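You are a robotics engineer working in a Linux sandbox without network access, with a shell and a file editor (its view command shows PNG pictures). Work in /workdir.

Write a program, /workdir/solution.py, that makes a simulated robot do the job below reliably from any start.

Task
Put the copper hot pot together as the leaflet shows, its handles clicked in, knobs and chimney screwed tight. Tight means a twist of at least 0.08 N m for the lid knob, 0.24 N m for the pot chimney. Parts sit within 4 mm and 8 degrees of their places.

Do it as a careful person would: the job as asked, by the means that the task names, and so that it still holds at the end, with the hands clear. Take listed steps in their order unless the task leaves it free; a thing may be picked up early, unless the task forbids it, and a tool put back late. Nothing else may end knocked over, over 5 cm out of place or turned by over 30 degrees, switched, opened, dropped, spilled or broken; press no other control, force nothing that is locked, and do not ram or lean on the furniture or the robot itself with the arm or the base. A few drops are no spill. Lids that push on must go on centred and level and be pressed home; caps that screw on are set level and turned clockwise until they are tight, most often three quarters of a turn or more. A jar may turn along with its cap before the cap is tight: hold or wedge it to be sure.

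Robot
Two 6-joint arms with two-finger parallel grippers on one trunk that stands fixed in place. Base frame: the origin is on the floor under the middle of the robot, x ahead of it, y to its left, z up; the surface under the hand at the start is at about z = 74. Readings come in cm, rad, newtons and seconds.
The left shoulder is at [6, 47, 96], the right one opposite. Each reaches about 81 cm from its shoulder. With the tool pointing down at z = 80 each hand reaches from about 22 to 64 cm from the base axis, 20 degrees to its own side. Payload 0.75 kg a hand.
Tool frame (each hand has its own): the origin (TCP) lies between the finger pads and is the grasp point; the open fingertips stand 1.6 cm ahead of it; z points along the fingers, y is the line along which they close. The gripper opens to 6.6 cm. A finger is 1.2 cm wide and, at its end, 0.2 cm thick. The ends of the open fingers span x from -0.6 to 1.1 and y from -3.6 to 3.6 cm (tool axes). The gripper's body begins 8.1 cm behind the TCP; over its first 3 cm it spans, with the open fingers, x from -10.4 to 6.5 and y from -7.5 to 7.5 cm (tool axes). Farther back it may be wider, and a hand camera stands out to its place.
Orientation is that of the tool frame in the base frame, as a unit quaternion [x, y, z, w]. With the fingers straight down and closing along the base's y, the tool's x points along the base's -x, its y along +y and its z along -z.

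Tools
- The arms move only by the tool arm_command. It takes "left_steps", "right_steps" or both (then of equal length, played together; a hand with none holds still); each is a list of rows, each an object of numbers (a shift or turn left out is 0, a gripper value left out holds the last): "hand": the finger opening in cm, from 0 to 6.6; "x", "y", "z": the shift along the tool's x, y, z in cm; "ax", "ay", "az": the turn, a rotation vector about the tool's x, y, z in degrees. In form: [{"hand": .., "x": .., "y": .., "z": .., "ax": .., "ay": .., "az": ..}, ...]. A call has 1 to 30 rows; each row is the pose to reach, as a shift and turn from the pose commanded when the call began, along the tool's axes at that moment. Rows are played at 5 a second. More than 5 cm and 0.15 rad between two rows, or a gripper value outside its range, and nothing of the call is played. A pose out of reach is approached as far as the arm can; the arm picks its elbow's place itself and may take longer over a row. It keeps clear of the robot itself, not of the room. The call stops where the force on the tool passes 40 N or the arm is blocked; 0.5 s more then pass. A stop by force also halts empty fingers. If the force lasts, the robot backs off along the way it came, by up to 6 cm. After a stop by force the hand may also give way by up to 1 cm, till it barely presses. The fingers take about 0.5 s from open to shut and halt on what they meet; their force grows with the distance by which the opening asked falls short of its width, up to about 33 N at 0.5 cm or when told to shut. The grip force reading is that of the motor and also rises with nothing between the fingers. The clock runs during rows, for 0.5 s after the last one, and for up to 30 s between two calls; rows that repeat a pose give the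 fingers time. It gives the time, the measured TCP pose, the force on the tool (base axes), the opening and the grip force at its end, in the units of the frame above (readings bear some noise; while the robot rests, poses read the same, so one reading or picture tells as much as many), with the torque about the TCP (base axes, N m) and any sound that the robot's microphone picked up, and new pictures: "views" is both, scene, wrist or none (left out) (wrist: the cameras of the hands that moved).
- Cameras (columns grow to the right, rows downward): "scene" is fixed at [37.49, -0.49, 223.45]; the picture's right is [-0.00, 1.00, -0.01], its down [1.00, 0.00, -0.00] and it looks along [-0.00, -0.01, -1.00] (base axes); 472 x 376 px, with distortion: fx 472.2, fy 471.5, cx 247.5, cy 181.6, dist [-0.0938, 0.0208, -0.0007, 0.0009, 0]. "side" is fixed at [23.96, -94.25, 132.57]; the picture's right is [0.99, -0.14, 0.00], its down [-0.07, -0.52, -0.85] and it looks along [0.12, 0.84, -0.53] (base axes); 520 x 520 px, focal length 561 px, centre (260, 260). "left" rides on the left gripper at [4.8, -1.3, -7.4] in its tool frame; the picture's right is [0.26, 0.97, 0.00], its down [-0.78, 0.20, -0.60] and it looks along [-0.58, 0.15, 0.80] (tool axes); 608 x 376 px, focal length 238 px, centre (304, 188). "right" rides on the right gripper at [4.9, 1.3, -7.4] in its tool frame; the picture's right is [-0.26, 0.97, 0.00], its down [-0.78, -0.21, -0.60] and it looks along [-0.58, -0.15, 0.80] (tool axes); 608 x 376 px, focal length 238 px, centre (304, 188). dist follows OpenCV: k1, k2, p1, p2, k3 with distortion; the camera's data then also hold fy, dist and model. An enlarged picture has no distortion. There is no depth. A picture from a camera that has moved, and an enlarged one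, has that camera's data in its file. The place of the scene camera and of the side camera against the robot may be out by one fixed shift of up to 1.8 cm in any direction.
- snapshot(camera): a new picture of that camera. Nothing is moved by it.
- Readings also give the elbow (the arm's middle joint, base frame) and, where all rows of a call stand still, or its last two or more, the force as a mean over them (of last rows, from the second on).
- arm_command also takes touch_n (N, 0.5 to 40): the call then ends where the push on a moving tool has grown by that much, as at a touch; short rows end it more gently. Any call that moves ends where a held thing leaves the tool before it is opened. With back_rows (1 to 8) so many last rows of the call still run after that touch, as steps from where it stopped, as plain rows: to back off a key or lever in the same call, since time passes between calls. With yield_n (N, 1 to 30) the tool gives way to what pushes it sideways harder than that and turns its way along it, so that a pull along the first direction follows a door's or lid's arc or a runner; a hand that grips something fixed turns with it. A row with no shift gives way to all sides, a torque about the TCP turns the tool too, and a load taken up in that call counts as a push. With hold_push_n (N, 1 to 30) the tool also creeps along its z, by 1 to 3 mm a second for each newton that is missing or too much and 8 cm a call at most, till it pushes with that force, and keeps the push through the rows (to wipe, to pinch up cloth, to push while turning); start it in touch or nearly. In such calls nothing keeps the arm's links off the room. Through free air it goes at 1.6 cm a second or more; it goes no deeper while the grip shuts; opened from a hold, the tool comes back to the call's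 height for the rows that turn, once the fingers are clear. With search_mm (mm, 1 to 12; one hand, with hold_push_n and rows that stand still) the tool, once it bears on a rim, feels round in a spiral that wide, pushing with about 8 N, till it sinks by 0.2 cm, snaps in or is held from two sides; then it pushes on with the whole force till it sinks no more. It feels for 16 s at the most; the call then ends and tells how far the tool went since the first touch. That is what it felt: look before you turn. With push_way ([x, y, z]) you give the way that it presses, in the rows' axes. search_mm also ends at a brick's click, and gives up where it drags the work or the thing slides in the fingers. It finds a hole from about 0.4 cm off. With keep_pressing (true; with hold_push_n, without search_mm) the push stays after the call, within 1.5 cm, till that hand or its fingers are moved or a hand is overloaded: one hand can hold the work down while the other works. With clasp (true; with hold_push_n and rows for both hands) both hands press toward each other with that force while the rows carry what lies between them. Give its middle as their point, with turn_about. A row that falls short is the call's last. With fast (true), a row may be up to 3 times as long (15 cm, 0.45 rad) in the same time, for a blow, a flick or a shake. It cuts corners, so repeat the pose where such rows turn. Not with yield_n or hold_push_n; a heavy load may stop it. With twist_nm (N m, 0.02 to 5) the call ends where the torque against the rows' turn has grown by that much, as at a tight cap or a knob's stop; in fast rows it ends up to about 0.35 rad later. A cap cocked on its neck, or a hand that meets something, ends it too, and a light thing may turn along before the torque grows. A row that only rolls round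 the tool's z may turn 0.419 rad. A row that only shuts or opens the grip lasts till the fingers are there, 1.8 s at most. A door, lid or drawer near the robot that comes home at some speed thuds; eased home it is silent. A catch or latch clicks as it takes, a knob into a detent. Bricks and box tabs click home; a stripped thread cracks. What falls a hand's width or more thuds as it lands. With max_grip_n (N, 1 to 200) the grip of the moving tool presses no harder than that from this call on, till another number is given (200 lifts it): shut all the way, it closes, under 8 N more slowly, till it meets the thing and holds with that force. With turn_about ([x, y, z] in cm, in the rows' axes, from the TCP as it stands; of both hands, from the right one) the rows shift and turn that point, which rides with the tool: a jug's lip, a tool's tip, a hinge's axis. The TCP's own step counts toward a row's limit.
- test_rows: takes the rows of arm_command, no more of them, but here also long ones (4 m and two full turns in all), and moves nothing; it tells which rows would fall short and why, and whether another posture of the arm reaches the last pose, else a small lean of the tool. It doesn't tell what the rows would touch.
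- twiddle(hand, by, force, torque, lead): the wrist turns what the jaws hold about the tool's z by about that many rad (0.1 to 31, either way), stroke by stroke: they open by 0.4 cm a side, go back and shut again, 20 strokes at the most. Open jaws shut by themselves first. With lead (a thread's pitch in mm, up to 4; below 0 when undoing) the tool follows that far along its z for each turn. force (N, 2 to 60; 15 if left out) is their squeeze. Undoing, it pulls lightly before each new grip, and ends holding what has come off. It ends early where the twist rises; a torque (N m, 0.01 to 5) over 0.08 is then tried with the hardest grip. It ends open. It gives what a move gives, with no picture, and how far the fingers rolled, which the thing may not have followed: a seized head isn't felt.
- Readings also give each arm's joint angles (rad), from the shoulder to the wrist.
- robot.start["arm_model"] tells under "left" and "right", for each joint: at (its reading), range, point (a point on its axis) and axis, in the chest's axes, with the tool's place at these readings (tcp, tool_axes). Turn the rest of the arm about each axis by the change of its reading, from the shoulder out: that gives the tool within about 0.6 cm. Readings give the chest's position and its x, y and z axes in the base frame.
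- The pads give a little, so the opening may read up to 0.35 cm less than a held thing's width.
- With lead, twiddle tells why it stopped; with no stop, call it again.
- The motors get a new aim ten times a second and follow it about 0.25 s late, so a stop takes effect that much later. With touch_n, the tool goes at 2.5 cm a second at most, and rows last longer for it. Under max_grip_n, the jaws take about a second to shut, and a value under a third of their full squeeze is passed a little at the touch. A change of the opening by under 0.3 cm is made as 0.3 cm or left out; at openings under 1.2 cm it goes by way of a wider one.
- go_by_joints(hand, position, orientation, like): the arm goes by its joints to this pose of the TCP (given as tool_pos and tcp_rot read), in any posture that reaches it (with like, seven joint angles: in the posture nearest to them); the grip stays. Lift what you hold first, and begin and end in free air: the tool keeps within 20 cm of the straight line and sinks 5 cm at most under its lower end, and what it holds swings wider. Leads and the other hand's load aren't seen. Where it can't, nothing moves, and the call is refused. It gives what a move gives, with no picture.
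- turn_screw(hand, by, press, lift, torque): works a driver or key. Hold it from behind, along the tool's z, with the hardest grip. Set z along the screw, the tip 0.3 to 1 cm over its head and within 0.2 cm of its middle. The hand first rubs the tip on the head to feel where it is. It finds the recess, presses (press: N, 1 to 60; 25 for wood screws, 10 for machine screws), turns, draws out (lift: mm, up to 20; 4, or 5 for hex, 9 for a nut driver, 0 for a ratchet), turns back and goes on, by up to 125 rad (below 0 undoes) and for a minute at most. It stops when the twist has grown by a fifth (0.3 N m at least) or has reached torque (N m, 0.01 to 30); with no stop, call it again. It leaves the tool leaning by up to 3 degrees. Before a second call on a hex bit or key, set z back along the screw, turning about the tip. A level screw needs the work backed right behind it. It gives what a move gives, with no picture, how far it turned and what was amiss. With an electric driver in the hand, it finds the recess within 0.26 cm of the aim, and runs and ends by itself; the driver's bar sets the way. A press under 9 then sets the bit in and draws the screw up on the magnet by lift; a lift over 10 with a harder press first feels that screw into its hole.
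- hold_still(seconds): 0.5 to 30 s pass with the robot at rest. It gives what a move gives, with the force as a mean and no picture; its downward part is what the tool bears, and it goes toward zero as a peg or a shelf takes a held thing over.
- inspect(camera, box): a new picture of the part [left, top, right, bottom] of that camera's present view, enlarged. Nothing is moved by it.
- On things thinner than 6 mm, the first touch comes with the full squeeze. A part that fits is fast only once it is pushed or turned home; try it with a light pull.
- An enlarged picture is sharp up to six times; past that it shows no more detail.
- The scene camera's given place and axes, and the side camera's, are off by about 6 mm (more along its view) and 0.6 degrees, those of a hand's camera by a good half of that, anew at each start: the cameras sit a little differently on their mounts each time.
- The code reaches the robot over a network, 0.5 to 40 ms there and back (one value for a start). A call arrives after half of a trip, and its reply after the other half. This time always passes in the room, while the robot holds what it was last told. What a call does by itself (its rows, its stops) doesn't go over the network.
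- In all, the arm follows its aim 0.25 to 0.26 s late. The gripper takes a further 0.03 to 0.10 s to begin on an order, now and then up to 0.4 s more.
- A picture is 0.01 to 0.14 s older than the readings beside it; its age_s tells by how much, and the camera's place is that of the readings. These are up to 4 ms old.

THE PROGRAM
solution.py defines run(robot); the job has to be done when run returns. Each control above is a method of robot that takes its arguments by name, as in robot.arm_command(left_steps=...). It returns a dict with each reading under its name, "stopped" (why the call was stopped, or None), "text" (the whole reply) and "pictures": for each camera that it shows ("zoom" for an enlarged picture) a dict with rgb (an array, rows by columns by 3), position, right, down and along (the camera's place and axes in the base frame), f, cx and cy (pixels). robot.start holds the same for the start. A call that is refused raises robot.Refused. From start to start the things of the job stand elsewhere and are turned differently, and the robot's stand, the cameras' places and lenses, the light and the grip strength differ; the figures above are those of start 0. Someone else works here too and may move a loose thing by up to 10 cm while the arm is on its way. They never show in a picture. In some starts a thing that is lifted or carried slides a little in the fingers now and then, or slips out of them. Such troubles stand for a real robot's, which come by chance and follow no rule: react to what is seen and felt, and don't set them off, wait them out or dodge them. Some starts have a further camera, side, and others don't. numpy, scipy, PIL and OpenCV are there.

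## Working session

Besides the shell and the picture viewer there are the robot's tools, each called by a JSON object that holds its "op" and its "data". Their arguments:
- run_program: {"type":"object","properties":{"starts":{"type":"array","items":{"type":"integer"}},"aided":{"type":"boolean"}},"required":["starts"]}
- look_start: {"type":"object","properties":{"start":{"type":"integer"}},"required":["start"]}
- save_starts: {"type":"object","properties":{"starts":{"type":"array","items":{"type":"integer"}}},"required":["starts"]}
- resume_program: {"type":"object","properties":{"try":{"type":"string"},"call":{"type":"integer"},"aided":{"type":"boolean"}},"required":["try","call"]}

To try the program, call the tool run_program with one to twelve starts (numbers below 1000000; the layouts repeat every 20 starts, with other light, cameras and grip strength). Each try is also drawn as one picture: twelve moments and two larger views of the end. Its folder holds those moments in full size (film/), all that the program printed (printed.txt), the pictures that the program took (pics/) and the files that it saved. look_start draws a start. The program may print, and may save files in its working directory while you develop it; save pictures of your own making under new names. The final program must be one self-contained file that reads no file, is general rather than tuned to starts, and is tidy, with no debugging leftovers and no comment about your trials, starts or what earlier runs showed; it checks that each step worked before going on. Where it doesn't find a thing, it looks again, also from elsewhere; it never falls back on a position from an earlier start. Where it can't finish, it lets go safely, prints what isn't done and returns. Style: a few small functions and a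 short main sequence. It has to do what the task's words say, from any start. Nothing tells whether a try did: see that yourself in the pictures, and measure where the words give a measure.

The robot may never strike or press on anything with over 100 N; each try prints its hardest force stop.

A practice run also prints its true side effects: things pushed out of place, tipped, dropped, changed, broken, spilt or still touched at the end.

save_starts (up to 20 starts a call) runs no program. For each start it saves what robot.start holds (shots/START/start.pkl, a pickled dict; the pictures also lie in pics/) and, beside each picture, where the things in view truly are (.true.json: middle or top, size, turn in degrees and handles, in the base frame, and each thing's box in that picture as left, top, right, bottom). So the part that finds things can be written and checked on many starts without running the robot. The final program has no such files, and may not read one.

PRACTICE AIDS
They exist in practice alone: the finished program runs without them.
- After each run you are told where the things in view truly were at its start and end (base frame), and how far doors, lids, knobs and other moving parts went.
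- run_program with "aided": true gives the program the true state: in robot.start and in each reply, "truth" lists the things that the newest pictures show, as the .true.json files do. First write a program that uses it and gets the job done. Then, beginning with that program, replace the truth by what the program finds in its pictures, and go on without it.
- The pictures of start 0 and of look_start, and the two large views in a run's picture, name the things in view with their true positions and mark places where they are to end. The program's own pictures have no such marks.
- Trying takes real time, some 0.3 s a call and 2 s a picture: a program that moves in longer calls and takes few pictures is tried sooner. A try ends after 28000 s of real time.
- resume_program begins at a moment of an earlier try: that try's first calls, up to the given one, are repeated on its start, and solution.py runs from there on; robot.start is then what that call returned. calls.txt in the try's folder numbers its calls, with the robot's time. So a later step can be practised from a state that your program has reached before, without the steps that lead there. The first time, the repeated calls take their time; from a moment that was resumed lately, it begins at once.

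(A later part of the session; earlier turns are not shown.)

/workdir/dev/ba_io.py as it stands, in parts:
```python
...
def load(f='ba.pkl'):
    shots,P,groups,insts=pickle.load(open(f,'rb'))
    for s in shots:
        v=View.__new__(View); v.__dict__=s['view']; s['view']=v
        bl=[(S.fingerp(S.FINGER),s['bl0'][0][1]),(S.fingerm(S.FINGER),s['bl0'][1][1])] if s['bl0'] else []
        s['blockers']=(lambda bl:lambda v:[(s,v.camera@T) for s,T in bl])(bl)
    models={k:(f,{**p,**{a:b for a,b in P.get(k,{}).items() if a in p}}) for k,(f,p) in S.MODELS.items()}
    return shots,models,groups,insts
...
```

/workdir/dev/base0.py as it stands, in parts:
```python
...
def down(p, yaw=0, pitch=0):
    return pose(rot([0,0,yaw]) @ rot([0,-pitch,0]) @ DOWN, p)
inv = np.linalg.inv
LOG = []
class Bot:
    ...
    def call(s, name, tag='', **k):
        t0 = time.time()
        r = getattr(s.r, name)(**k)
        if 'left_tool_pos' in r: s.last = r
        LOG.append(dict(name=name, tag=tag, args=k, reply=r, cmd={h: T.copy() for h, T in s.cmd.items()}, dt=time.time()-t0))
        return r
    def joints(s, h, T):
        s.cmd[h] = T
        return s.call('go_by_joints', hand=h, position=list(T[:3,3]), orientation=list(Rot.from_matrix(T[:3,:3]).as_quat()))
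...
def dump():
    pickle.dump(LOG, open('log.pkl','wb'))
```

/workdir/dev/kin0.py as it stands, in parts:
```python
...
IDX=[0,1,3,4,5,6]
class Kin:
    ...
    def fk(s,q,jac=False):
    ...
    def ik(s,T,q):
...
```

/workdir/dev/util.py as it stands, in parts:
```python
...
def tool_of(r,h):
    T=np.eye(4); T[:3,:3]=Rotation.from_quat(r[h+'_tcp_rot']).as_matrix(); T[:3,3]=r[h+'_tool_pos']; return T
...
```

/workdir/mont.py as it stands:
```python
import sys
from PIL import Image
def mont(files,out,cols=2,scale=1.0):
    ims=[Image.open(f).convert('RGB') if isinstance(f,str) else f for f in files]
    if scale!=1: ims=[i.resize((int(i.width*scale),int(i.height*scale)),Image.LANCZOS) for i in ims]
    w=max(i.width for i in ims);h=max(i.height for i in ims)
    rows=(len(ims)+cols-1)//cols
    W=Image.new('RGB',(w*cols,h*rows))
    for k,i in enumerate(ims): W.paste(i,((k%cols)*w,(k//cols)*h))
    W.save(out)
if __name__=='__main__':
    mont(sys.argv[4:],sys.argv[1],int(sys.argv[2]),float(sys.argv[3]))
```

View /workdir/pics/m.png

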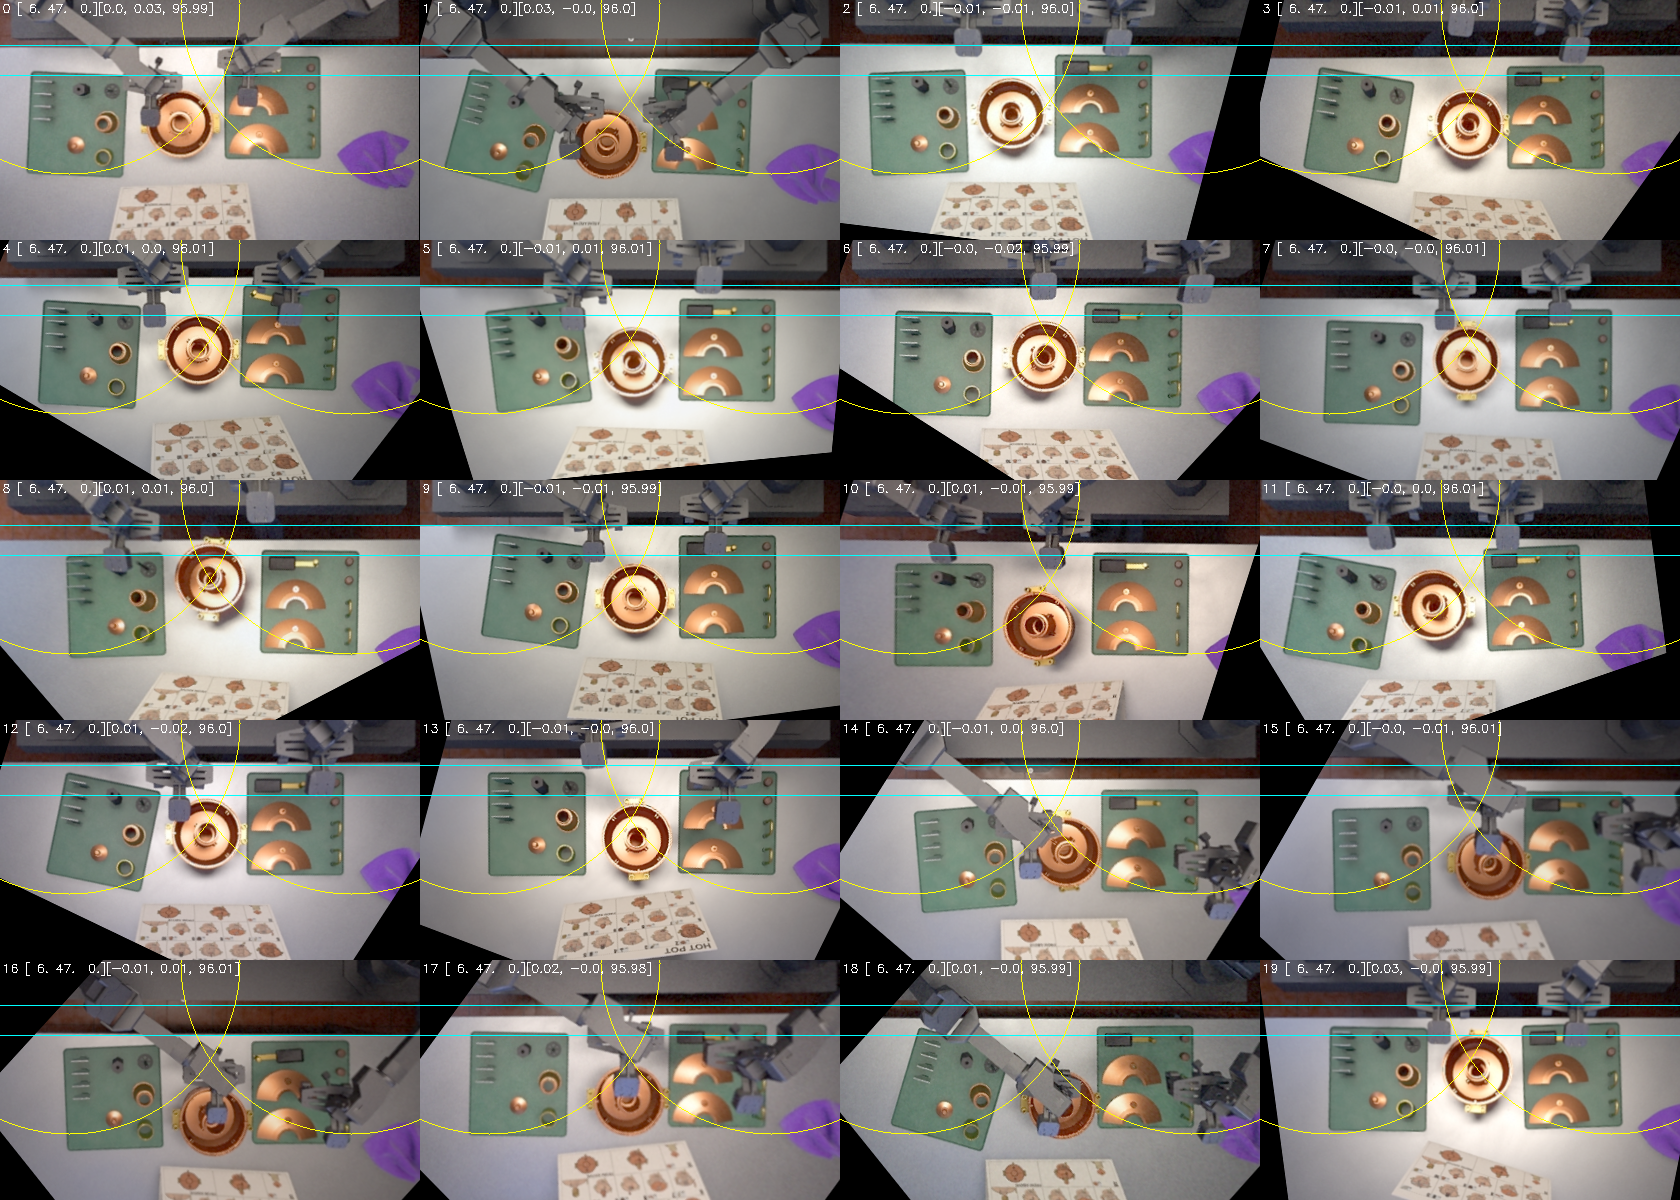

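```bash
cd /workdir
cat > solution.py <<'E'
import sys
sys.path[:0]=['/workdir/dev']
from base0 import *
from kin0 import *
def run(robot):
    b = Bot(robot)
    LOG.append(dict(name='start',tag='',args={},reply=robot.start,cmd=dict(b.cmd),dt=0))
    K={h:Kin(robot.start,h) for h in ('left','right')}
    def both(qs,tag,rest=3):
        k={}
        for h,q in qs.items():
            T=K[h].fk(q); D=inv(b.cmd[h])@T; b.cmd[h]=T
            row=dict(zip(('x','y','z','ax','ay','az'),map(float,np.r_[D[:3,3],Rot.from_matrix(D[:3,:3]).as_rotvec(degrees=True)])))
            k[h+'_steps']=[row]*(1+rest)
        r=b.call('arm_command',tag=tag,**k)
        if r['stopped']: print(tag,r['stopped'])
    try:
        b.joints('left', down([36,28,92],0))
        b.joints('right', down([42,-8,100],0))
        q={h:K[h].ik(b.cmd[h],np.array(b.last[h+'_joint angles'])[IDX]) for h in K}
        both(q,'a',8)
        step=np.array([1.5,3,2,1.5,1.5,1.5])*1e-3
        for sg,n in((1,24),(-1,26),(1,4)):
            for i in range(n):
                for h in q: q[h]=q[h]+sg*step*[1,1,-1,1,1,1]
                both(q,'s%+d'%sg)
            for i in range(4): b.call('hold_still',tag='hold',seconds=.5)
        for amp in (10,25):
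            for sg in (1,-1):
                for h in q: q[h]=q[h]+sg*amp*1e-3*np.array([1,2.5,-1.5,1,1,1])
                both(q,'big%+d'%sg,0)
                for i in range(5): b.call('hold_still',tag='hold',seconds=.5)
        b.call('hold_still',tag='hold',seconds=5)
        b.call('hold_still',tag='hold',seconds=5)
    finally:
        dump()
E
```

```text
(no output)
```

{"op": "run_program", "data": {"starts": [0,3,16], "aided": true}}

```text
start 0: the program ran to its end; ended at 123 s after 95 calls; force stops 0; side effects: none; picture: runs/006_start0/film.png
truly, at the start (base frame, cm): copper hot pot middle [44.5, -8.0, 81.2], turned -90.0 degrees; ash pan middle [27.5, 16.5, 76.0], turned -180.0 degrees; fire grate middle [34.2, -31.0, 78.5], turned -93.0 degrees; charcoal stick middle [33.8, -40.0, 78.1], turned -93.0 degrees; broth divider middle [31.1, -52.0, 76.9], turned -93.0 degrees; broth divider middle [35.1, -52.2, 76.9], turned -93.0 degrees; broth divider middle [39.1, -52.4, 76.9], turned -93.0 degrees; broth divider middle [43.1, -52.6, 76.9], turned -93.0 degrees; half lid middle [37.5, 17.5, 75.9], turned -90.0 degrees; half lid middle [50.3, 17.5, 75.9], turned -90.0 degrees; draught pipe middle [55.6, -33.1, 76.9], turned -93.0 degrees; damper cap middle [52.1, -42.9, 76.1], turned -93.0 degrees; loop handle middle [42.0, 34.5, 77.3], turned -90.0 degrees; loop handle middle [51.0, 34.5, 77.3], turned -90.0 degrees; lid knob middle [27.0, 34.5, 75.7], turned -90.0 degrees; lid knob middle [33.0, 34.5, 75.7], turned -90.0 degrees
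truly, at the end (base frame, cm): copper hot pot middle [44.5, -8.0, 81.2], turned -90.0 degrees; ash pan middle [27.5, 16.5, 76.0], turned -180.0 degrees; fire grate middle [34.2, -31.0, 78.5], turned -93.0 degrees; charcoal stick middle [33.8, -40.0, 78.1], turned -93.0 degrees; broth divider middle [31.1, -52.0, 76.9], turned -93.0 degrees; broth divider middle [35.1, -52.2, 76.9], turned -93.0 degrees; broth divider middle [39.1, -52.4, 76.9], turned -93.0 degrees; broth divider middle [43.1, -52.6, 76.9], turned -93.0 degrees; half lid middle [37.5, 17.5, 75.9], turned -90.0 degrees; half lid middle [50.3, 17.5, 75.9], turned -90.0 degrees; draught pipe middle [55.6, -33.1, 76.9], turned -93.0 degrees; damper cap middle [52.1, -42.9, 76.1], turned -93.0 degrees; loop handle middle [42.0, 34.5, 77.3], turned -90.0 degrees; loop handle middle [51.0, 34.5, 77.3], turned -90.0 degrees; lid knob middle [27.0, 34.5, 75.7], turned -90.0 degrees; lid knob middle [33.0, 34.5, 75.7], turned -90.0 degrees

start 3: the program ran to its end; ended at 122 s after 95 calls; force stops 0; side effects: none; picture: runs/006_start3/film.png
truly, at the start (base frame, cm): copper hot pot middle [49.5, -3.0, 81.2], turned -90.0 degrees; ash pan middle [32.5, 21.5, 76.0], turned -180.0 degrees; fire grate middle [37.7, -25.1, 78.5], turned -100.0 degrees; charcoal stick middle [36.2, -33.9, 78.1], turned -100.0 degrees; broth divider middle [32.3, -45.6, 76.9], turned -100.0 degrees; broth divider middle [36.2, -46.2, 76.9], turned -100.0 degrees; broth divider middle [40.1, -46.9, 76.9], turned -100.0 degrees; broth divider middle [44.1, -47.6, 76.9], turned -100.0 degrees; half lid middle [42.4, 22.5, 75.9], turned -90.0 degrees; half lid middle [55.2, 22.5, 75.9], turned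 -90.0 degrees; draught pipe middle [58.8, -29.6, 76.9], turned -100.0 degrees; damper cap middle [54.2, -39.0, 76.1], turned -100.0 degrees; loop handle middle [47.0, 39.5, 77.3], turned -90.0 degrees; loop handle middle [56.0, 39.5, 77.3], turned -90.0 degrees; lid knob middle [32.0, 39.5, 75.7], turned -90.0 degrees; lid knob middle [38.0, 39.5, 75.7], turned -90.0 degrees
truly, at the end (base frame, cm): copper hot pot middle [49.5, -3.0, 81.2], turned -90.0 degrees; ash pan middle [32.5, 21.5, 76.0], turned -180.0 degrees; fire grate middle [37.7, -25.1, 78.5], turned -100.0 degrees; charcoal stick middle [36.2, -33.9, 78.1], turned -100.0 degrees; broth divider middle [32.3, -45.6, 76.9], turned -100.0 degrees; broth divider middle [36.2, -46.2, 76.9], turned -100.0 degrees; broth divider middle [40.1, -46.9, 76.9], turned -100.0 degrees; broth divider middle [44.1, -47.6, 76.9], turned -100.0 degrees; half lid middle [42.4, 22.5, 75.9], turned -90.0 degrees; half lid middle [55.2, 22.5, 75.9], turned -90.0 degrees; draught pipe middle [58.8, -29.6, 76.9], turned -100.0 degrees; damper cap middle [54.2, -39.0, 76.1], turned -100.0 degrees; loop handle middle [47.0, 39.5, 77.3], turned -90.0 degrees; loop handle middle [56.0, 39.5, 77.3], turned -90.0 degrees; lid knob middle [32.0, 39.5, 75.7], turned -90.0 degrees; lid knob middle [38.0, 39.5, 75.7], turned -90.0 degrees

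start 16: the program ran to its end; ended at 124 s after 95 calls; force stops 0; side effects: none; picture: runs/006_start16/film.png
truly, at the start (base frame, cm): copper hot pot middle [54.5, -3.0, 81.2], turned -90.0 degrees; ash pan middle [36.5, 20.4, 76.0], turned 5.0 degrees; fire grate middle [38.6, -23.2, 78.5], turned -87.0 degrees; charcoal stick middle [39.0, -32.2, 78.1], turned -87.0 degrees; broth divider middle [37.6, -44.4, 76.9], turned -87.0 degrees; broth divider middle [41.6, -44.2, 76.9], turned -87.0 degrees; broth divider middle [45.6, -44.0, 76.9], turned -87.0 degrees; broth divider middle [49.6, -43.8, 76.9], turned -87.0 degrees; half lid middle [45.8, 23.4, 75.9], turned -89.0 degrees; half lid middle [58.6, 23.5, 75.9], turned -89.0 degrees; draught pipe middle [60.1, -23.2, 76.9], turned -87.0 degrees; damper cap middle [57.6, -33.3, 76.1], turned -87.0 degrees; loop handle middle [50.2, 40.4, 77.3], turned -89.0 degrees; loop handle middle [59.2, 40.5, 77.3], turned -89.0 degrees; lid knob middle [35.1, 40.2, 75.7], turned -89.0 degrees; lid knob middle [41.1, 40.3, 75.7], turned -89.0 degrees
truly, at the end (base frame, cm): copper hot pot middle [54.5, -3.0, 81.2], turned -90.0 degrees; ash pan middle [36.5, 20.4, 76.0], turned 5.0 degrees; fire grate middle [38.6, -23.2, 78.5], turned -87.0 degrees; charcoal stick middle [39.0, -32.2, 78.1], turned -87.0 degrees; broth divider middle [37.6, -44.4, 76.9], turned -87.0 degrees; broth divider middle [41.6, -44.2, 76.9], turned -87.0 degrees; broth divider middle [45.6, -44.0, 76.9], turned -87.0 degrees; broth divider middle [49.6, -43.8, 76.9], turned -87.0 degrees; half lid middle [45.8, 23.4, 75.9], turned -89.0 degrees; half lid middle [58.6, 23.5, 75.9], turned -89.0 degrees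; draught pipe middle [60.1, -23.2, 76.9], turned -87.0 degrees; damper cap middle [57.6, -33.3, 76.1], turned -87.0 degrees; loop handle middle [50.2, 40.4, 77.3], turned -89.0 degrees; loop handle middle [59.2, 40.5, 77.3], turned -89.0 degrees; lid knob middle [35.1, 40.2, 75.7], turned -89.0 degrees; lid knob middle [41.1, 40.3, 75.7], turned -89.0 degrees
```

```bash
cd /workdir && python3 -c "import matplotlib; print(matplotlib.__version__)"; cat > dev/plot.py <<'E'
import numpy as np, cv2
from PIL import Image
COL=[(220,30,30),(20,140,20),(30,60,220),(200,120,0),(160,0,180),(0,160,170),(90,90,90)]
def plot(series,title='',w=420,h=230,lines=True,ylim=None):
    im=np.full((h,w,3),255,np.uint8)
    X=np.concatenate([np.asarray(s[0],float) for s in series]);Y=np.concatenate([np.asarray(s[1],float) for s in series])
    x0,x1=X.min(),X.max()+1e-9;y0,y1=ylim or (Y.min(),Y.max()+1e-9)
    P=lambda x,y:(int(40+(x-x0)/(x1-x0)*(w-48)),int(h-18-(y-y0)/(y1-y0)*(h-34)))
    def ticks(a,b):
        s=10**np.floor(np.log10((b-a)/3)); s*=1 if (b-a)/s<7 else 2 if (b-a)/s<15 else 5
        return np.arange(np.ceil(a/s)*s,b,s)
    for y in ticks(y0,y1): cv2.line(im,P(x0,y),P(x1,y),(220,220,220)); cv2.putText(im,'%g'%round(y,5),(0,P(x0,y)[1]+4),0,.38,(0,0,0))
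    for x in ticks(x0,x1): cv2.line(im,P(x,y0),P(x,y1),(220,220,220)); cv2.putText(im,'%g'%round(x,5),(P(x,y0)[0]-8,h-3),0,.38,(0,0,0))
    for s,c in zip(series,COL*5):
        p=[P(x,y) for x,y in zip(*s[:2])]
        if lines: cv2.polylines(im,[np.array(p)],False,c,1,cv2.LINE_AA)
        for u in p: cv2.circle(im,u,2,c,-1)
    cv2.putText(im,title,(44,11),0,.42,(0,0,0))
    return Image.fromarray(im)
E
python3 - <<'E'
import pickle,sys
sys.path.insert(0,'dev')
from util import *
from kin0 import *
from plot import plot
ims=[]
for h in ('left','right'):
  D=[]
  for s in (0,3,16):
    L=pickle.load(open(f'runs/006_start{s}/log.pkl','rb')); K=Kin(L[0]['reply'],h)
    rows=[]
    for l in L[3:]:
        r=l['reply']; q=np.array(r[h+'_joint angles'])[IDX]; qc=K.ik(l['cmd'][h],q)
        rows.append(np.r_[r['t'],q*1000,qc*1000])
    D.append(np.array(rows))
  for j in range(6):
    ims.append(plot([(d[:,0],d[:,1+j]-d[:,7+j]) for d in D],f'{h} err joint {j}',560,260))
mont(ims,'pics/m.png',3,1)
E
```

```text
Traceback (most recent call last):
  File "<string>", line 1, in <module>
    import matplotlib; print(matplotlib.__version__)
    ^^^^^^^^^^^^^^^^^
ModuleNotFoundError: No module named 'matplotlib'
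```

View /workdir/pics/m.png

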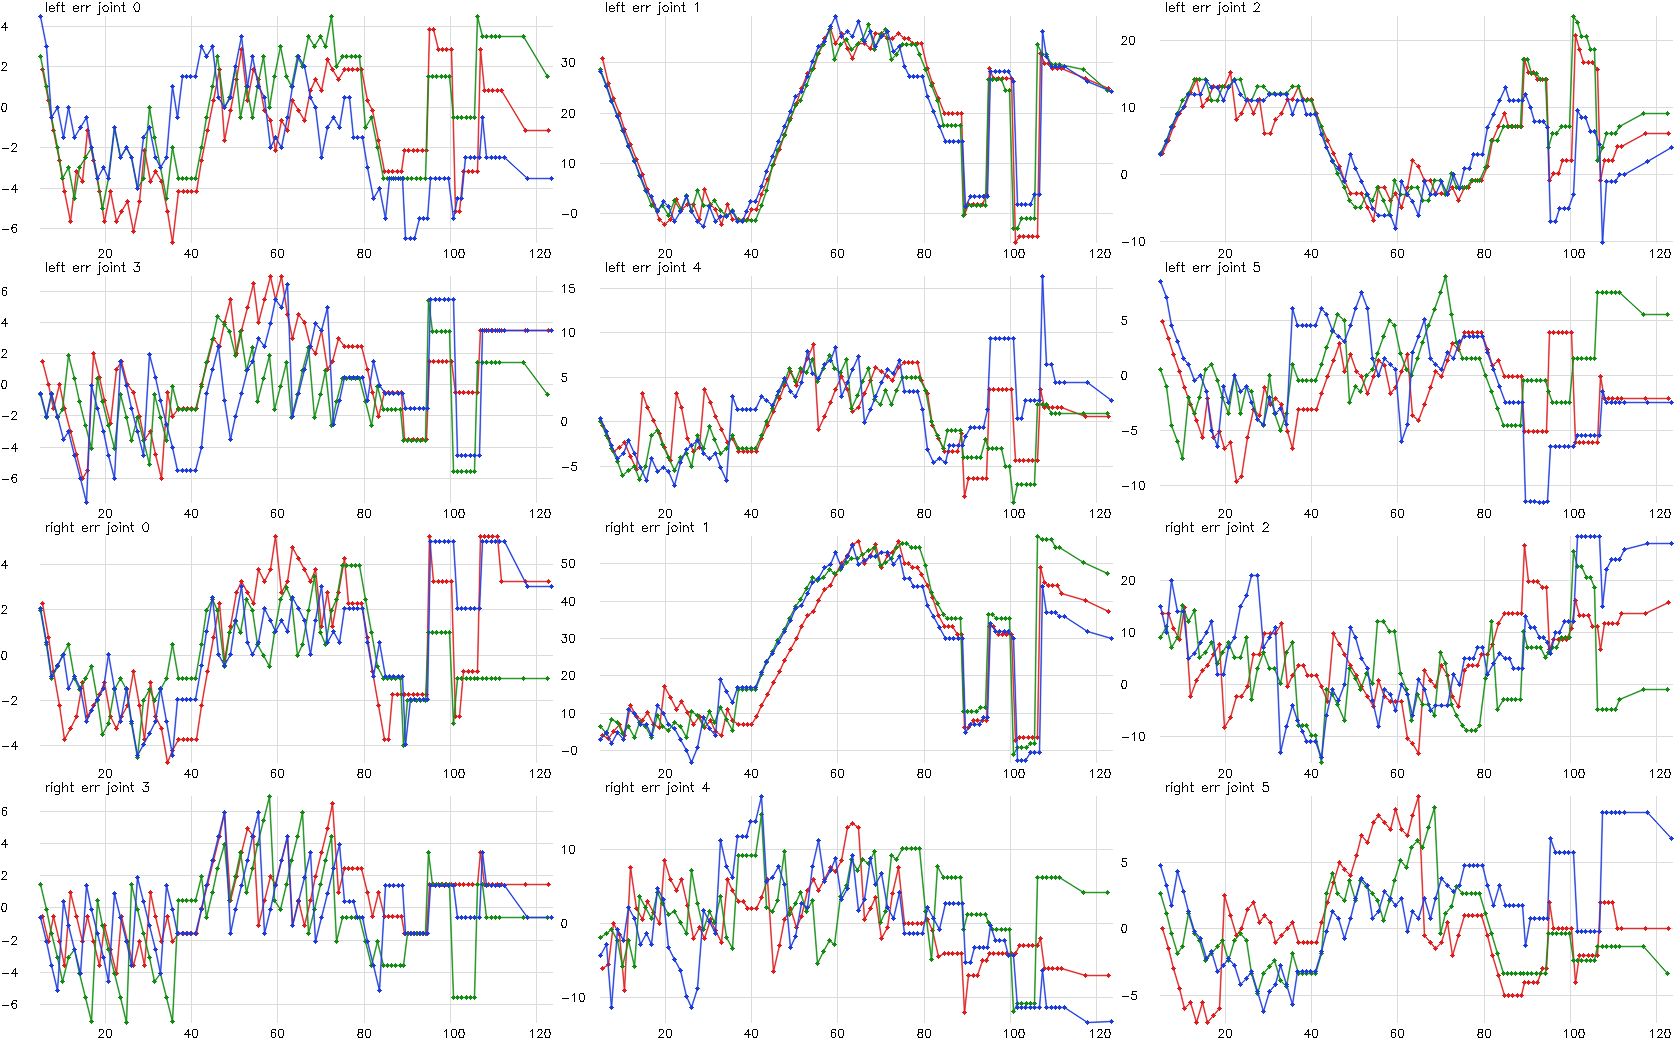

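```bash
cd /workdir && python3 - <<'E'
import pickle,sys
sys.path.insert(0,'dev')
from util import *
from kin0 import *
for s,h in ((0,'left'),(16,'right')):
    L=pickle.load(open(f'runs/006_start{s}/log.pkl','rb')); K=Kin(L[0]['reply'],h)
    q0=None
    for l in L[3:32]+L[65:]:
        r=l['reply']; q=np.array(r[h+'_joint angles'])[IDX]; qc=K.ik(l['cmd'][h],q); T=tool_of(r,h); qr=K.ik(T,q)
        if q0 is None: q0=q
        C=l['cmd'][h]
        print(l['tag'].ljust(5),'%5.1f'%r['t'],'q',np.round((q-q0)*1000).astype(int),'err',np.round((q-qc)*1000).astype(int),'ik-q',np.round((qr-q)*1000,1),'dp',np.round((T-C)[:3,3]*10,1))
E
```

```text
a       5.3 q [0 0 0 0 0 0] err [ 2 31  3  1  0  5] ik-q [ 0.9  0.9 -2.2 -1.5  0.9  1.9] dp [ -2.1   0.2 -11.5]
s+1     6.7 q [ 0 -2  0  0  0  0] err [ 0 26  5  0 -2  3] ik-q [ 0.6  2.6 -2.1 -1.5  1.2  1.6] dp [ -1.9   1.1 -10.9]
s+1     8.0 q [ 0 -2  0  0  0  0] err [-1 23  7 -2 -3  2] ik-q [ 1.4  1.2 -0.7 -2.7 -0.6  2.9] dp [ -1.8   1.9 -10.2]
s+1     9.3 q [ 0 -2  0  3  2  0] err [-3 20  9  0 -3  0] ik-q [ 0.9  1.1 -1.5 -0.3  2.4 -0.1] dp [-2.5  2.4 -9.4]
s+1    10.6 q [ 0 -2 -1  3  4  0] err [-4 17 10 -2 -2 -1] ik-q [ 0.   0.6 -0.6  1.6 -0.1 -1.8] dp [-2.2  3.1 -8.7]
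s+1    11.9 q [ 0 -2 -1  3  4  0] err [-6 14 12 -3 -4 -3] ik-q [ 1.1 -0.4 -0.   0.4 -1.3 -0.2] dp [-2.   3.7 -7.9]
s+1    13.3 q [ 4 -2 -1  3  4  0] err [-3 11 14 -5 -5 -4] ik-q [-0.6 -0.1 -0.9  0.5 -0.8  0.1] dp [-2.   3.7 -7.3]
s+1    14.6 q [ 5 -2 -7  3 14  0] err [-4  8 10 -6  3 -6] ik-q [ 2.  -0.5  0.5 -0.8 -0.3  2.3] dp [-2.8  4.  -5.4]
s+1    15.9 q [ 9 -2 -8  5 14  5] err [-1  5 11 -6  2 -2] ik-q [ 1.3 -0.1  0.6 -0.8 -0.9 -0.3] dp [-3.   3.3 -4.7]
s+1    17.2 q [ 9 -2 -8 14 14  3] err [-3  2 13  2  0 -6] ik-q [ 0.3 -0.7 -0.   0.2 -0.6  2.2] dp [-3.4  2.8 -3.8]
s+1    18.5 q [  9  -2 -10  14  14   5] err [-4 -1 13  0 -1 -5] ik-q [ 0.4 -0.2  0.5  0.2  0.3  0.4] dp [-3.   3.4 -3.1]
s+1    19.8 q [  9   0 -12  14  14   5] err [-6 -2 13 -1 -3 -7] ik-q [ 1.1 -0.1  1.1  0.2 -0.5  1.1] dp [-2.4  3.7 -2.9]
s+1    21.2 q [ 12   4 -12  14  14   7] err [-4 -1 15 -3 -4 -6] ik-q [-0.1  0.  -1.8 -0.4  1.1  1.1] dp [-2.1  3.8 -3.1]
s+1    22.5 q [ 12  11 -21  19  23   5] err [ -6   3   8   1   3 -10] ik-q [-0.1 -0.3 -0.1  1.3 -1.6  0.2] dp [-1.7  3.1 -3. ]
s+1    23.8 q [ 14  12 -22  21  23   7] err [-5  1  9  1  2 -9] ik-q [ 0.1  0.1  0.5 -0.7 -2.6 -1.7] dp [-1.6  3.1 -2.8]
s+1    25.1 q [ 16  16 -22  21  21  12] err [-5  2 11  0 -2 -6] ik-q [ 0.4  0.8 -2.9  0.2  2.3  1.3] dp [-1.7  2.9 -3.1]
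s+1    26.4 q [ 16  19 -26  22  21  16] err [-6  2  9 -1 -3 -3] ik-q [ 1.6 -0.1  0.5 -0.6  0.8  2.3] dp [-1.3  3.1 -3.1]
s+1    27.8 q [ 19  19 -26  22  23  17] err [-5 -1 11 -2 -3 -4] ik-q [ 1.5  0.8 -0.3 -0.5 -1.3  2.2] dp [-1.5  2.9 -2.7]
s+1    29.1 q [ 23  28 -33  22  31  21] err [-2  5  6 -4  4 -1] ik-q [ 0.3  0.6 -0.9  0.3  1.1  2.7] dp [-1.8  2.7 -3.2]
s+1    30.4 q [ 23  28 -35  24  31  21] err [-4  2  6 -3  2 -3] ik-q [ 0.7  1.4 -0.4 -1.7  1.8  3.1] dp [-1.3  3.2 -2.6]
s+1    31.7 q [ 25  30 -35  24  31  23] err [-3  1  8 -5  1 -2] ik-q [-0.  -0.6  0.7  0.2 -0.4 -0.5] dp [-1.4  3.3 -2.4]
s+1    33.0 q [ 26  30 -36  24  31  24] err [-4 -2  9 -6 -1 -3] ik-q [ 2.1  0.7 -0.   0.4 -0.   1.6] dp [-1.5  2.9 -1.8]
s+1    34.3 q [ 26  37 -36  31  31  23] err [-5  2 11 -1 -2 -5] ik-q [ 2.7 -0.5 -1.7 -1.5  2.5  2.9] dp [-2.   2.9 -2.9]
s+1    35.6 q [ 26  37 -38  31  33  23] err [-7 -1 11 -2 -2 -7] ik-q [ 2.3  0.8 -1.1 -0.4  2.2  2. ] dp [-1.7  3.6 -2.4]
s+1    37.0 q [ 30  40 -38  33  33  28] err [-4 -1 13 -2 -3 -3] ik-q [ 0.4  0.6 -1.2 -0.9  1.   0.4] dp [-1.9  3.5 -2.9]
hold   38.0 q [ 30  40 -40  33  33  28] err [-4 -1 11 -2 -3 -3] ik-q [ 0.5  1.4 -0.3 -0.8  1.3  2.5] dp [-1.7  3.3 -2.9]
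hold   39.0 q [ 30  40 -40  33  33  28] err [-4 -1 11 -2 -3 -3] ik-q [ 0.6  1.7 -1.  -0.8  1.8  2.5] dp [-1.6  3.2 -2.8]
hold   40.0 q [ 30  42 -40  33  33  28] err [-4  1 11 -2 -3 -3] ik-q [ 0.6  0.1 -1.6 -0.8  1.9  2.6] dp [-1.5  3.1 -2.8]
hold   41.0 q [ 30  42 -42  33  33  28] err [-4  1  9 -2 -3 -3] ik-q [ 0.7  0.3 -0.3 -0.8  2.4  2.7] dp [-1.4  3.  -2.7]
s+1    84.7 q [-2 -5  2  1  0 -2] err [-3 20  9 -1 -3  0] ik-q [ 1.7 -0.9 -0.3 -0.   0.   1.5] dp [-2.4  2.2 -9. ]
hold   85.7 q [-2 -5  0  1  0 -2] err [-3 20  7 -1 -3  0] ik-q [ 1.8 -0.6  1.  -0.   0.5  1.6] dp [-2.3  2.1 -8.9]
hold   86.7 q [-2 -5  0  1  0 -2] err [-3 20  7 -1 -3  0] ik-q [ 1.9 -0.4  0.3 -0.   1.   1.7] dp [-2.2  2.  -8.8]
hold   87.7 q [-2 -5  0  1  0 -2] err [-3 20  7 -1 -3  0] ik-q [ 1.9 -0.6  0.1 -0.   1.3  1.7] dp [-2.2  2.  -8.7]
hold   88.7 q [-2 -5  0  1  2 -2] err [-3 20  7 -1 -1  0] ik-q [ 1.2 -1.3  0.4  1.8 -1.3  0.2] dp [-2.2  1.9 -8.5]
big+1  89.4 q [ 9  0 -5  8  5  3] err [-2  0 17 -4 -8 -5] ik-q [-0.5  1.4 -0.7  1.2  2.5 -0.4] dp [-3.   3.6 -4.7]
hold   90.4 q [ 9  2 -7  8  7  3] err [-2  2 15 -4 -6 -5] ik-q [ 0.1  0.4 -0.4  1.2  1.2  0.2] dp [-2.8  3.2 -4.6]
hold   91.4 q [ 9  2 -7  8  7  3] err [-2  2 15 -4 -6 -5] ik-q [-0.2  1.  -0.9  1.2  1.  -0.1] dp [-2.6  3.2 -4.7]
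hold   92.4 q [ 9  2 -8  8  7  3] err [-2  2 14 -4 -6 -5] ik-q [ 0.1  1.4 -0.8  1.2  1.6  0.2] dp [-2.5  3.  -4.6]
hold   93.5 q [ 9  2 -8  8  7  3] err [-2  2 14 -4 -6 -5] ik-q [ 0.2  1.7 -1.6  1.2  2.   0.3] dp [-2.4  2.9 -4.5]
hold   94.5 q [ 9  4 -8  8  7  3] err [-2  4 14 -4 -6 -5] ik-q [ 0.5  0.1 -2.5  1.2  2.6  0.6] dp [-2.3  2.7 -4.4]
big-1  95.2 q [ 5  4 -8  3  7  2] err [ 4 29 -1  1  4  4] ik-q [-0.3 -0.3 -0.9  1.   1.8 -0.8] dp [-2.5 -0.5 -9.6]
hold   96.2 q [ 5  2 -7  3  7  2] err [ 4 27  0  1  4  4] ik-q [-0.8  1.1 -0.7  1.   1.2 -1.4] dp [-2.6 -0.2 -9.7]
hold   97.2 q [ 4  2 -7  3  7  2] err [ 3 27  0  1  4  4] ik-q [ 0.8  1.4 -0.7 -0.8  2.   0.1] dp [-2.7  0.  -9.8]
hold   98.2 q [ 4  2 -5  3  7  2] err [ 3 27  2  1  4  4] ik-q [ 1.6  0.9 -2.7 -0.8  2.6  0.9] dp [-2.9 -0.2 -9.6]
hold   99.2 q [ 4  2 -5  3  7  2] err [ 3 27  2  1  4  4] ik-q [ 1.1  0.7 -2.1 -0.8  2.1  0.4] dp [-2.9  0.  -9.7]
hold  100.2 q [ 4  2 -5  3  7  2] err [ 3 27  2  1  4  4] ik-q [ 1.   0.3 -1.6 -0.8  2.   0.3] dp [-3.   0.1 -9.7]
big+1 101.1 q [ 21  32 -24  26  24  17] err [-5 -6 21 -1 -4 -6] ik-q [ 1.1  0.8 -1.8 -0.1  0.9 -0.3] dp [-3.6  4.4 -3. ]
hold  102.1 q [ 21  33 -26  26  24  17] err [-5 -5 19 -1 -4 -6] ik-q [ 1.4  0.6 -1.3 -0.1  1.6  0. ] dp [-3.4  4.1 -2.9]
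hold  103.1 q [ 23  33 -28  26  24  17] err [-3 -5 17 -1 -4 -6] ik-q [-0.4  1.1 -0.8 -0.1  2.5  0.2] dp [-3.2  3.9 -2.7]
hold  104.2 q [ 23  33 -28  26  24  17] err [-3 -5 17 -1 -4 -6] ik-q [ 0.1  1.8 -1.8 -0.1  2.8  0.7] dp [-3.1  3.6 -2.7]
hold  105.2 q [ 23  33 -28  26  24  17] err [-3 -5 17 -1 -4 -6] ik-q [ 0.9  1.5 -1.8 -1.2  1.5  2. ] dp [-2.9  3.4 -2.6]
hold  106.2 q [ 23  33 -29  26  24  17] err [-3 -5 16 -1 -4 -6] ik-q [ 1.2  1.9 -1.7 -1.2  2.   2.3] dp [-2.8  3.2 -2.5]
big-1 106.9 q [ 4  7 -8  5  7 -2] err [ 3 32 -1  3  4  0] ik-q [-0.2  0.3  0.3  1.4  0.4  1.1] dp [ -2.8  -0.4 -11.2]
hold  107.9 q [ 2  5 -5  5  5 -4] err [ 1 30  2  3  2 -2] ik-q [ 0.8  0.2 -0.9  0.2  1.1  2.7] dp [ -2.7   0.2 -10.9]
hold  108.9 q [ 2  5 -5  5  5 -4] err [ 1 30  2  3  2 -2] ik-q [ 0.5 -0.3  0.   0.2  0.5  2.4] dp [ -2.8   0.4 -11. ]
hold  109.9 q [ 2  4 -5  5  5 -4] err [ 1 29  2  3  2 -2] ik-q [0.4 0.3 0.6 0.2 0.4 2.3] dp [ -2.9   0.5 -11. ]
hold  110.9 q [ 2  4 -3  5  5 -4] err [ 1 29  4  3  2 -2] ik-q [ 0.3 -0.1 -0.9  0.2  0.3  2.2] dp [ -3.    0.6 -11. ]
hold  111.9 q [ 2  4 -3  5  5 -4] err [ 1 29  4  3  2 -2] ik-q [ 0.2 -0.6 -0.5  0.2  0.4  2.2] dp [ -3.1   0.7 -10.9]
hold  117.4 q [ 0  2 -1  5  4 -4] err [-1 27  6  3  1 -2] ik-q [ 1.3 -0.  -2.4  0.1  2.8  1.3] dp [ -3.1   1.1 -10.4]
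hold  122.9 q [ 0  0 -1  5  4 -4] err [-1 25  6  3  1 -2] ik-q [ 0.5 -0.6 -0.5  0.8  0.7  0.1] dp [ -3.1   1.3 -10. ]
a       4.8 q [0 0 0 0 0 0] err [ 2  3 15 -1 -4  5] ik-q [-0.5 -2.1  5.6 -0.3 -4.5  0.6] dp [-1.5 -0.7 -6.6]
s+1     6.2 q [ 0  5 -7  0  3  0] err [ 1  5 10 -2 -3  3] ik-q [-0.9 -1.9  2.7  1.2 -1.4  0.5] dp [-0.5 -1.  -5.4]
s+1     7.5 q [ 0  5  1  0 -4  0] err [ -1   2  20  -4 -11   2] ik-q [-0.6 -2.2  4.7  1.3 -1.3  0.7] dp [-0.1 -2.  -7.2]
s+1     8.8 q [ 2 11 -7  0  8  4] err [ 0  5 14 -5 -1  4] ik-q [ 0.6 -2.2  1.7  0.3 -1.2 -0.1] dp [-0.8 -2.1 -6.1]
s+1    10.2 q [ 4 12 -9  7  8  4] err [ 0  3 14  0 -2  3] ik-q [-0.4 -0.4  1.6  0.5 -0.9 -0.2] dp [-1.2 -1.3 -6. ]
s+1    11.5 q [  4  23 -20   7  14   4] err [-1 11  5 -1  2  1] ik-q [-0.4 -1.3  1.7  0.8 -0.4 -0.1] dp [-0.  -1.6 -7.1]
s+1    12.8 q [  6  25 -21   7  14   4] err [-1 10  6 -3  1  0] ik-q [-0.6 -1.   1.2 -0.5  0.2  1.5] dp [ 0.3 -1.8 -6.9]
s+1    14.2 q [  7  25 -21   7  12   5] err [-1  7  8 -4 -3 -1] ik-q [-0.4  0.2  0.4  0.9  0.4  1.8] dp [ 0.8 -1.6 -6.3]
s+1    15.5 q [  7  28 -21  14  15   5] err [-3  7 10  1 -1 -2] ik-q [-0.1  0.1  0.4 -0.2 -0.1  1. ] dp [ 0.2 -1.8 -6.8]
s+1    16.8 q [  9  28 -21  14  15   7] err [-2  4 12  0 -3 -2] ik-q [-0.2 -0.6  2.4 -0.1 -1.4 -1.2] dp [ 0.1 -2.  -6. ]
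s+1    18.1 q [ 11  39 -33  14  24   7] err [-2 12  2 -2  5 -3] ik-q [-1.2 -2.6  3.5  0.2 -2.9 -0. ] dp [ 0.8 -2.  -6.6]
s+1    19.5 q [ 13  40 -35  14  24   9] err [-1 10  2 -3  3 -3] ik-q [-1.4  1.4 -0.4  0.4  0.8 -2.2] dp [ 1.  -2.  -6.5]
s+1    20.8 q [ 16  40 -32  14  19  11] err [ 0  7  7 -5 -3 -2] ik-q [-1.  -1.3  4.8  0.4 -2.5 -0.9] dp [ 0.6 -1.4 -6.5]
s+1    22.1 q [ 16  42 -32  21  19  12] err [-1  6  9  1 -5 -3] ik-q [-0.4 -0.2 -0.4 -0.7  2.  -0.4] dp [ 0.2 -1.2 -5.6]
s+1    23.5 q [ 16  42 -28  21  19  12] err [-3  3 15 -1 -6 -4] ik-q [-0.2 -2.3  3.6  0.8 -2.5 -0.1] dp [ 0.4 -2.  -5.8]
s+1    24.8 q [ 19  42 -28  21  17  14] err [ -1   0  17  -2 -10  -4] ik-q [-0.7 -0.7  1.7  0.9 -0.3  0.3] dp [ 0.3 -1.7 -5.1]
s+1    26.1 q [ 19  42 -26  21  17  16] err [ -3  -3  21  -4 -11  -3] ik-q [ 0.3 -0.8  1.6  0.9 -2.1 -0.7] dp [ 0.7 -2.1 -4.6]
s+1    27.5 q [ 19  49 -28  28  21  16] err [-4  1 21  2 -9 -5] ik-q [ 0.4 -1.1  1.8  1.7 -1.6  0.5] dp [-0.  -2.2 -6.6]
s+1    28.8 q [ 21  60 -44  28  33  16] err [-4  9  7  0  2 -6] ik-q [-0.6 -1.4  2.6 -0.8 -3.2 -0.7] dp [ 1.1 -2.5 -6.8]
s+1    30.1 q [ 23  60 -44  28  33  19] err [-3  6  9 -1  0 -5] ik-q [ 0.5 -2.5  4.6 -0.6 -4.2 -0.5] dp [ 0.5 -2.3 -5.8]
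s+1    31.5 q [ 25  61 -44  28  33  21] err [-3  4 11 -3 -1 -4] ik-q [ 0.1 -0.8  1.  -1.8 -1.9 -1.1] dp [ 1.  -2.6 -5.2]
s+1    32.8 q [ 28  79 -70  28  47  24] err [ -1  19 -13  -4  11  -3] ik-q [-0.5  1.5 -2.4 -0.9  1.6  0.8] dp [ 1.7 -1.1 -6.4]
s+1    34.1 q [ 28  79 -67  35  45  24] err [-3 16 -8  1  8 -4] ik-q [ 0.5  1.6 -0.1  0.8  0.5  1. ] dp [ 0.6 -0.6 -6.9]
s+1    35.5 q [ 28  79 -65  35  45  24] err [-4 13 -4  0  6 -6] ik-q [ 0.5  1.4 -1.2  0.8 -0.3  1. ] dp [ 1.4 -1.4 -6.1]
s+1    36.8 q [ 32  86 -70  35  52  28] err [-2 17 -7 -2 12 -3] ik-q [-0.7 -1.1 -0.5  0.1 -0.5 -0.3] dp [ 0.8 -1.7 -6.2]
hold   37.8 q [ 32  86 -72  35  52  28] err [-2 17 -9 -2 12 -3] ik-q [-0.5  0.  -0.9  0.2  0.8  0. ] dp [ 0.8 -1.5 -6.1]
hold   38.8 q [ 32  86 -74  35  52  28] err [ -2  17 -11  -2  12  -3] ik-q [-0.4  0.6 -0.3  0.2  1.6  0.2] dp [ 0.8 -1.4 -6. ]
hold   39.8 q [ 32  86 -74  35  54  28] err [ -2  17 -11  -2  14  -3] ik-q [-0.2  1.1 -1.2  0.2  0.   0.3] dp [ 0.8 -1.3 -6. ]
hold   40.9 q [ 32  86 -74  35  54  28] err [ -2  17 -11  -2  14  -3] ik-q [-0.6 -0.4  1.5  1.5 -2.7  0.1] dp [ 0.8 -1.2 -6. ]
s+1    84.9 q [  0  33 -14   5  10   0] err [-1 30  5  1  3  2] ik-q [-0.  -0.5  1.3  0.3 -1.3 -0.2] dp [ -0.2  -0.5 -17.5]
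hold   85.9 q [  0  33 -14   5  10   0] err [-1 30  5  1  3  2] ik-q [-0.   0.5 -1.1  0.3  0.1 -0.2] dp [ -0.1  -0.4 -17.3]
hold   86.9 q [  0  33 -16   5  10   0] err [-1 30  3  1  3  2] ik-q [-0.   0.6 -0.   0.3  0.9 -0.2] dp [ -0.1  -0.4 -17.1]
hold   88.0 q [  0  33 -16   5  10   0] err [-1 30  3  1  3  2] ik-q [ 0.1  1.3 -2.7  0.3  2.8 -0. ] dp [ -0.1  -0.3 -16.7]
hold   89.0 q [  0  33 -16   5  10   0] err [-1 30  3  1  3  2] ik-q [-0.4 -0.3 -0.4  1.6  0.7 -0.4] dp [ -0.1  -0.3 -16.5]
big+1  89.7 q [  7  33 -21  12  12   7] err [-4  5 13 -2 -5 -1] ik-q [ 0.7  0.8 -1.5 -0.8  2.   1.4] dp [ 0.9 -2.3 -6.5]
hold   90.7 q [  9  35 -23  12  12   9] err [-2  7 11 -2 -5  1] ik-q [-0.1 -0.1  1.  -0.8  0.5  0.5] dp [ 0.6 -1.7 -7.2]
hold   91.8 q [  9  35 -23  12  14   9] err [-2  7 11 -2 -3  1] ik-q [ 0.1  0.8 -1.2 -0.8 -0.4  0.8] dp [ 0.6 -1.5 -7.1]
hold   92.8 q [  9  35 -25  12  14   9] err [-2  7  9 -2 -3  1] ik-q [ 0.3  1.3 -0.  -0.8 -0.   0.9] dp [ 0.6 -1.4 -7.1]
hold   93.8 q [  9  37 -25  12  14   9] err [-2  9  9 -2 -3  1] ik-q [ 0.4 -0.2 -1.3 -0.8  0.8 -0.9] dp [ 0.6 -1.3 -7. ]
hold   94.8 q [  9  37 -26  12  14   9] err [-2  9  8 -2 -3  1] ik-q [ 0.  -1.5  2.1  0.5 -1.8 -1.1] dp [ 0.6 -1.2 -7. ]
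big-1  95.5 q [  6  37 -13   5   7   5] err [ 5 34  6  1  0  7] ik-q [ 0.1 -0.9  0.3  0.7  0.9  1. ] dp [ -2.5   1.9 -19.4]
hold   96.6 q [ 6 35 -9  5  5  4] err [ 5 32 10  1 -2  6] ik-q [-0.7 -1.4  4.5  0.6 -2.8  1.2] dp [ -2.4   1.4 -20.5]
hold   97.6 q [ 6 35 -9  5  5  4] err [ 5 32 10  1 -2  6] ik-q [-0.8 -1.9  5.3  0.6 -3.2  1. ] dp [ -2.4   1.3 -20.5]
hold   98.6 q [ 6 35 -7  5  5  4] err [ 5 32 12  1 -2  6] ik-q [-0.6 -0.1 -0.2 -0.7  0.1  1.1] dp [ -2.3   1.2 -20.4]
hold   99.6 q [ 6 35 -7  5  3  4] err [ 5 32 12  1 -4  6] ik-q [-0.7 -0.5  0.6 -0.7  1.7  1. ] dp [ -2.3   1.1 -20.4]
hold  100.7 q [ 6 33 -7  5  3  4] err [ 5 30 12  1 -4  6] ik-q [-1.3 -0.7  4.1  0.6 -1.2  0.5] dp [ -2.3   1.  -20.3]
big+1 101.6 q [ 28  63 -28  28  21  23] err [  2  -3  29  -1 -11   0] ik-q [-0.6 -1.   1.8  0.2 -1.6 -0.9] dp [-2.3 -1.5 -7. ]
hold  102.6 q [ 28  63 -28  28  21  23] err [  2  -3  29  -1 -11   0] ik-q [-0.3 -1.   2.6  0.2 -2.3 -0.7] dp [-2.4 -1.4 -7.2]
hold  103.6 q [ 28  63 -28  28  21  23] err [  2  -3  29  -1 -11   0] ik-q [-0.3 -1.1  3.   0.2 -2.7 -0.7] dp [-2.4 -1.4 -7.3]
hold  104.6 q [ 28  65 -28  28  21  23] err [  2  -1  29  -1 -11   0] ik-q [-0.1 -3.1  3.4  0.2 -3.  -0.4] dp [-2.5 -1.3 -7.4]
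hold  105.7 q [ 28  65 -28  28  21  23] err [  2  -1  29  -1 -11   0] ik-q [-0.5 -2.   2.4  0.2 -3.1 -0.9] dp [-2.2 -1.3 -7.7]
hold  106.7 q [ 28  65 -28  28  21  23] err [  2  -1  29  -1 -11   0] ik-q [-0.5  1.4 -3.4  0.4  2.1 -0.8] dp [-2.2 -1.3 -7.8]
big-1 107.4 q [ 6 47 -4  7  1  7] err [ 5 44 15  3 -6  9] ik-q [-1.   0.3  0.5 -0.7  0.5 -2.1] dp [ -2.3   1.5 -28.1]
hold  108.4 q [ 6 40  3  5 -4  7] err [  5  37  22   1 -11   9] ik-q [-1.4  0.9  1.9 -0.4 -0.6 -2.7] dp [ -2.1   0.9 -27.2]
hold  109.5 q [ 6 40  5  5 -4  7] err [  5  37  24   1 -11   9] ik-q [-1.5  0.5  0.3 -0.4 -0.6 -2.8] dp [ -2.1   0.8 -27.1]
hold  110.5 q [ 6 40  5  5 -4  7] err [  5  37  24   1 -11   9] ik-q [-1.6  0.2  0.3 -0.3 -0.2 -0.9] dp [ -2.1   0.7 -26.9]
hold  111.5 q [ 6 39  5  5 -4  7] err [  5  36  24   1 -11   9] ik-q [-1.7 -2.5  6.1 -0.5 -5.3 -1. ] dp [ -2.1   0.6 -26.7]
hold  112.5 q [ 6 39  7  5 -4  7] err [  5  36  26   1 -11   9] ik-q [-1.7 -3.1  3.5 -0.5 -4.1 -1. ] dp [ -2.2   0.5 -26.2]
hold  118.0 q [ 4 35  8  3 -6  7] err [  3  32  27  -1 -13   9] ik-q [ 0.2 -1.6  4.   0.  -2.4 -1.3] dp [ -2.1   0.1 -25.3]
hold  123.6 q [ 4 33  8  3 -6  5] err [  3  30  27  -1 -13   7] ik-q [ 0.3  1.4 -1.8  0.1  2.4  0.9] dp [ -2.1   0.2 -24.1]
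```

```bash
cd /workdir && python3 - <<'E'
import pickle,sys
sys.path.insert(0,'dev')
from util import *
from kin0 import *
from plot import plot
ims=[]
for h in ('left','right'):
  D=[]
  for s in (0,3,16):
    L=pickle.load(open(f'runs/006_start{s}/log.pkl','rb')); K=Kin(L[0]['reply'],h)
    rows=[]
    for l in L[3:]:
        r=l['reply']; q=np.array(r[h+'_joint angles'])[IDX]; qc=K.ik(l['cmd'][h],q); _,J=K.fk(q,True)
        tau=J[:3].T@np.array(r[h+'_ft_force'])/100+J[3:].T@np.array(r[h+'_torque'])
        rows.append(np.r_[(q-qc)*1000,tau])
    D.append(np.array(rows))
  for j in range(6):
    A=np.vstack(D); p=np.polyfit(A[:,6+j],A[:,j],1)
    ims.append(plot([(d[:,j],d[:,6+j]) for d in D],f'{h} j{j} tau vs err kp={1000/p[0]:.0f} zero at {p[1]:.1f}',560,260,lines=False))
mont(ims,'pics/m.png',3,1)
E
```

```text
(no output)
```

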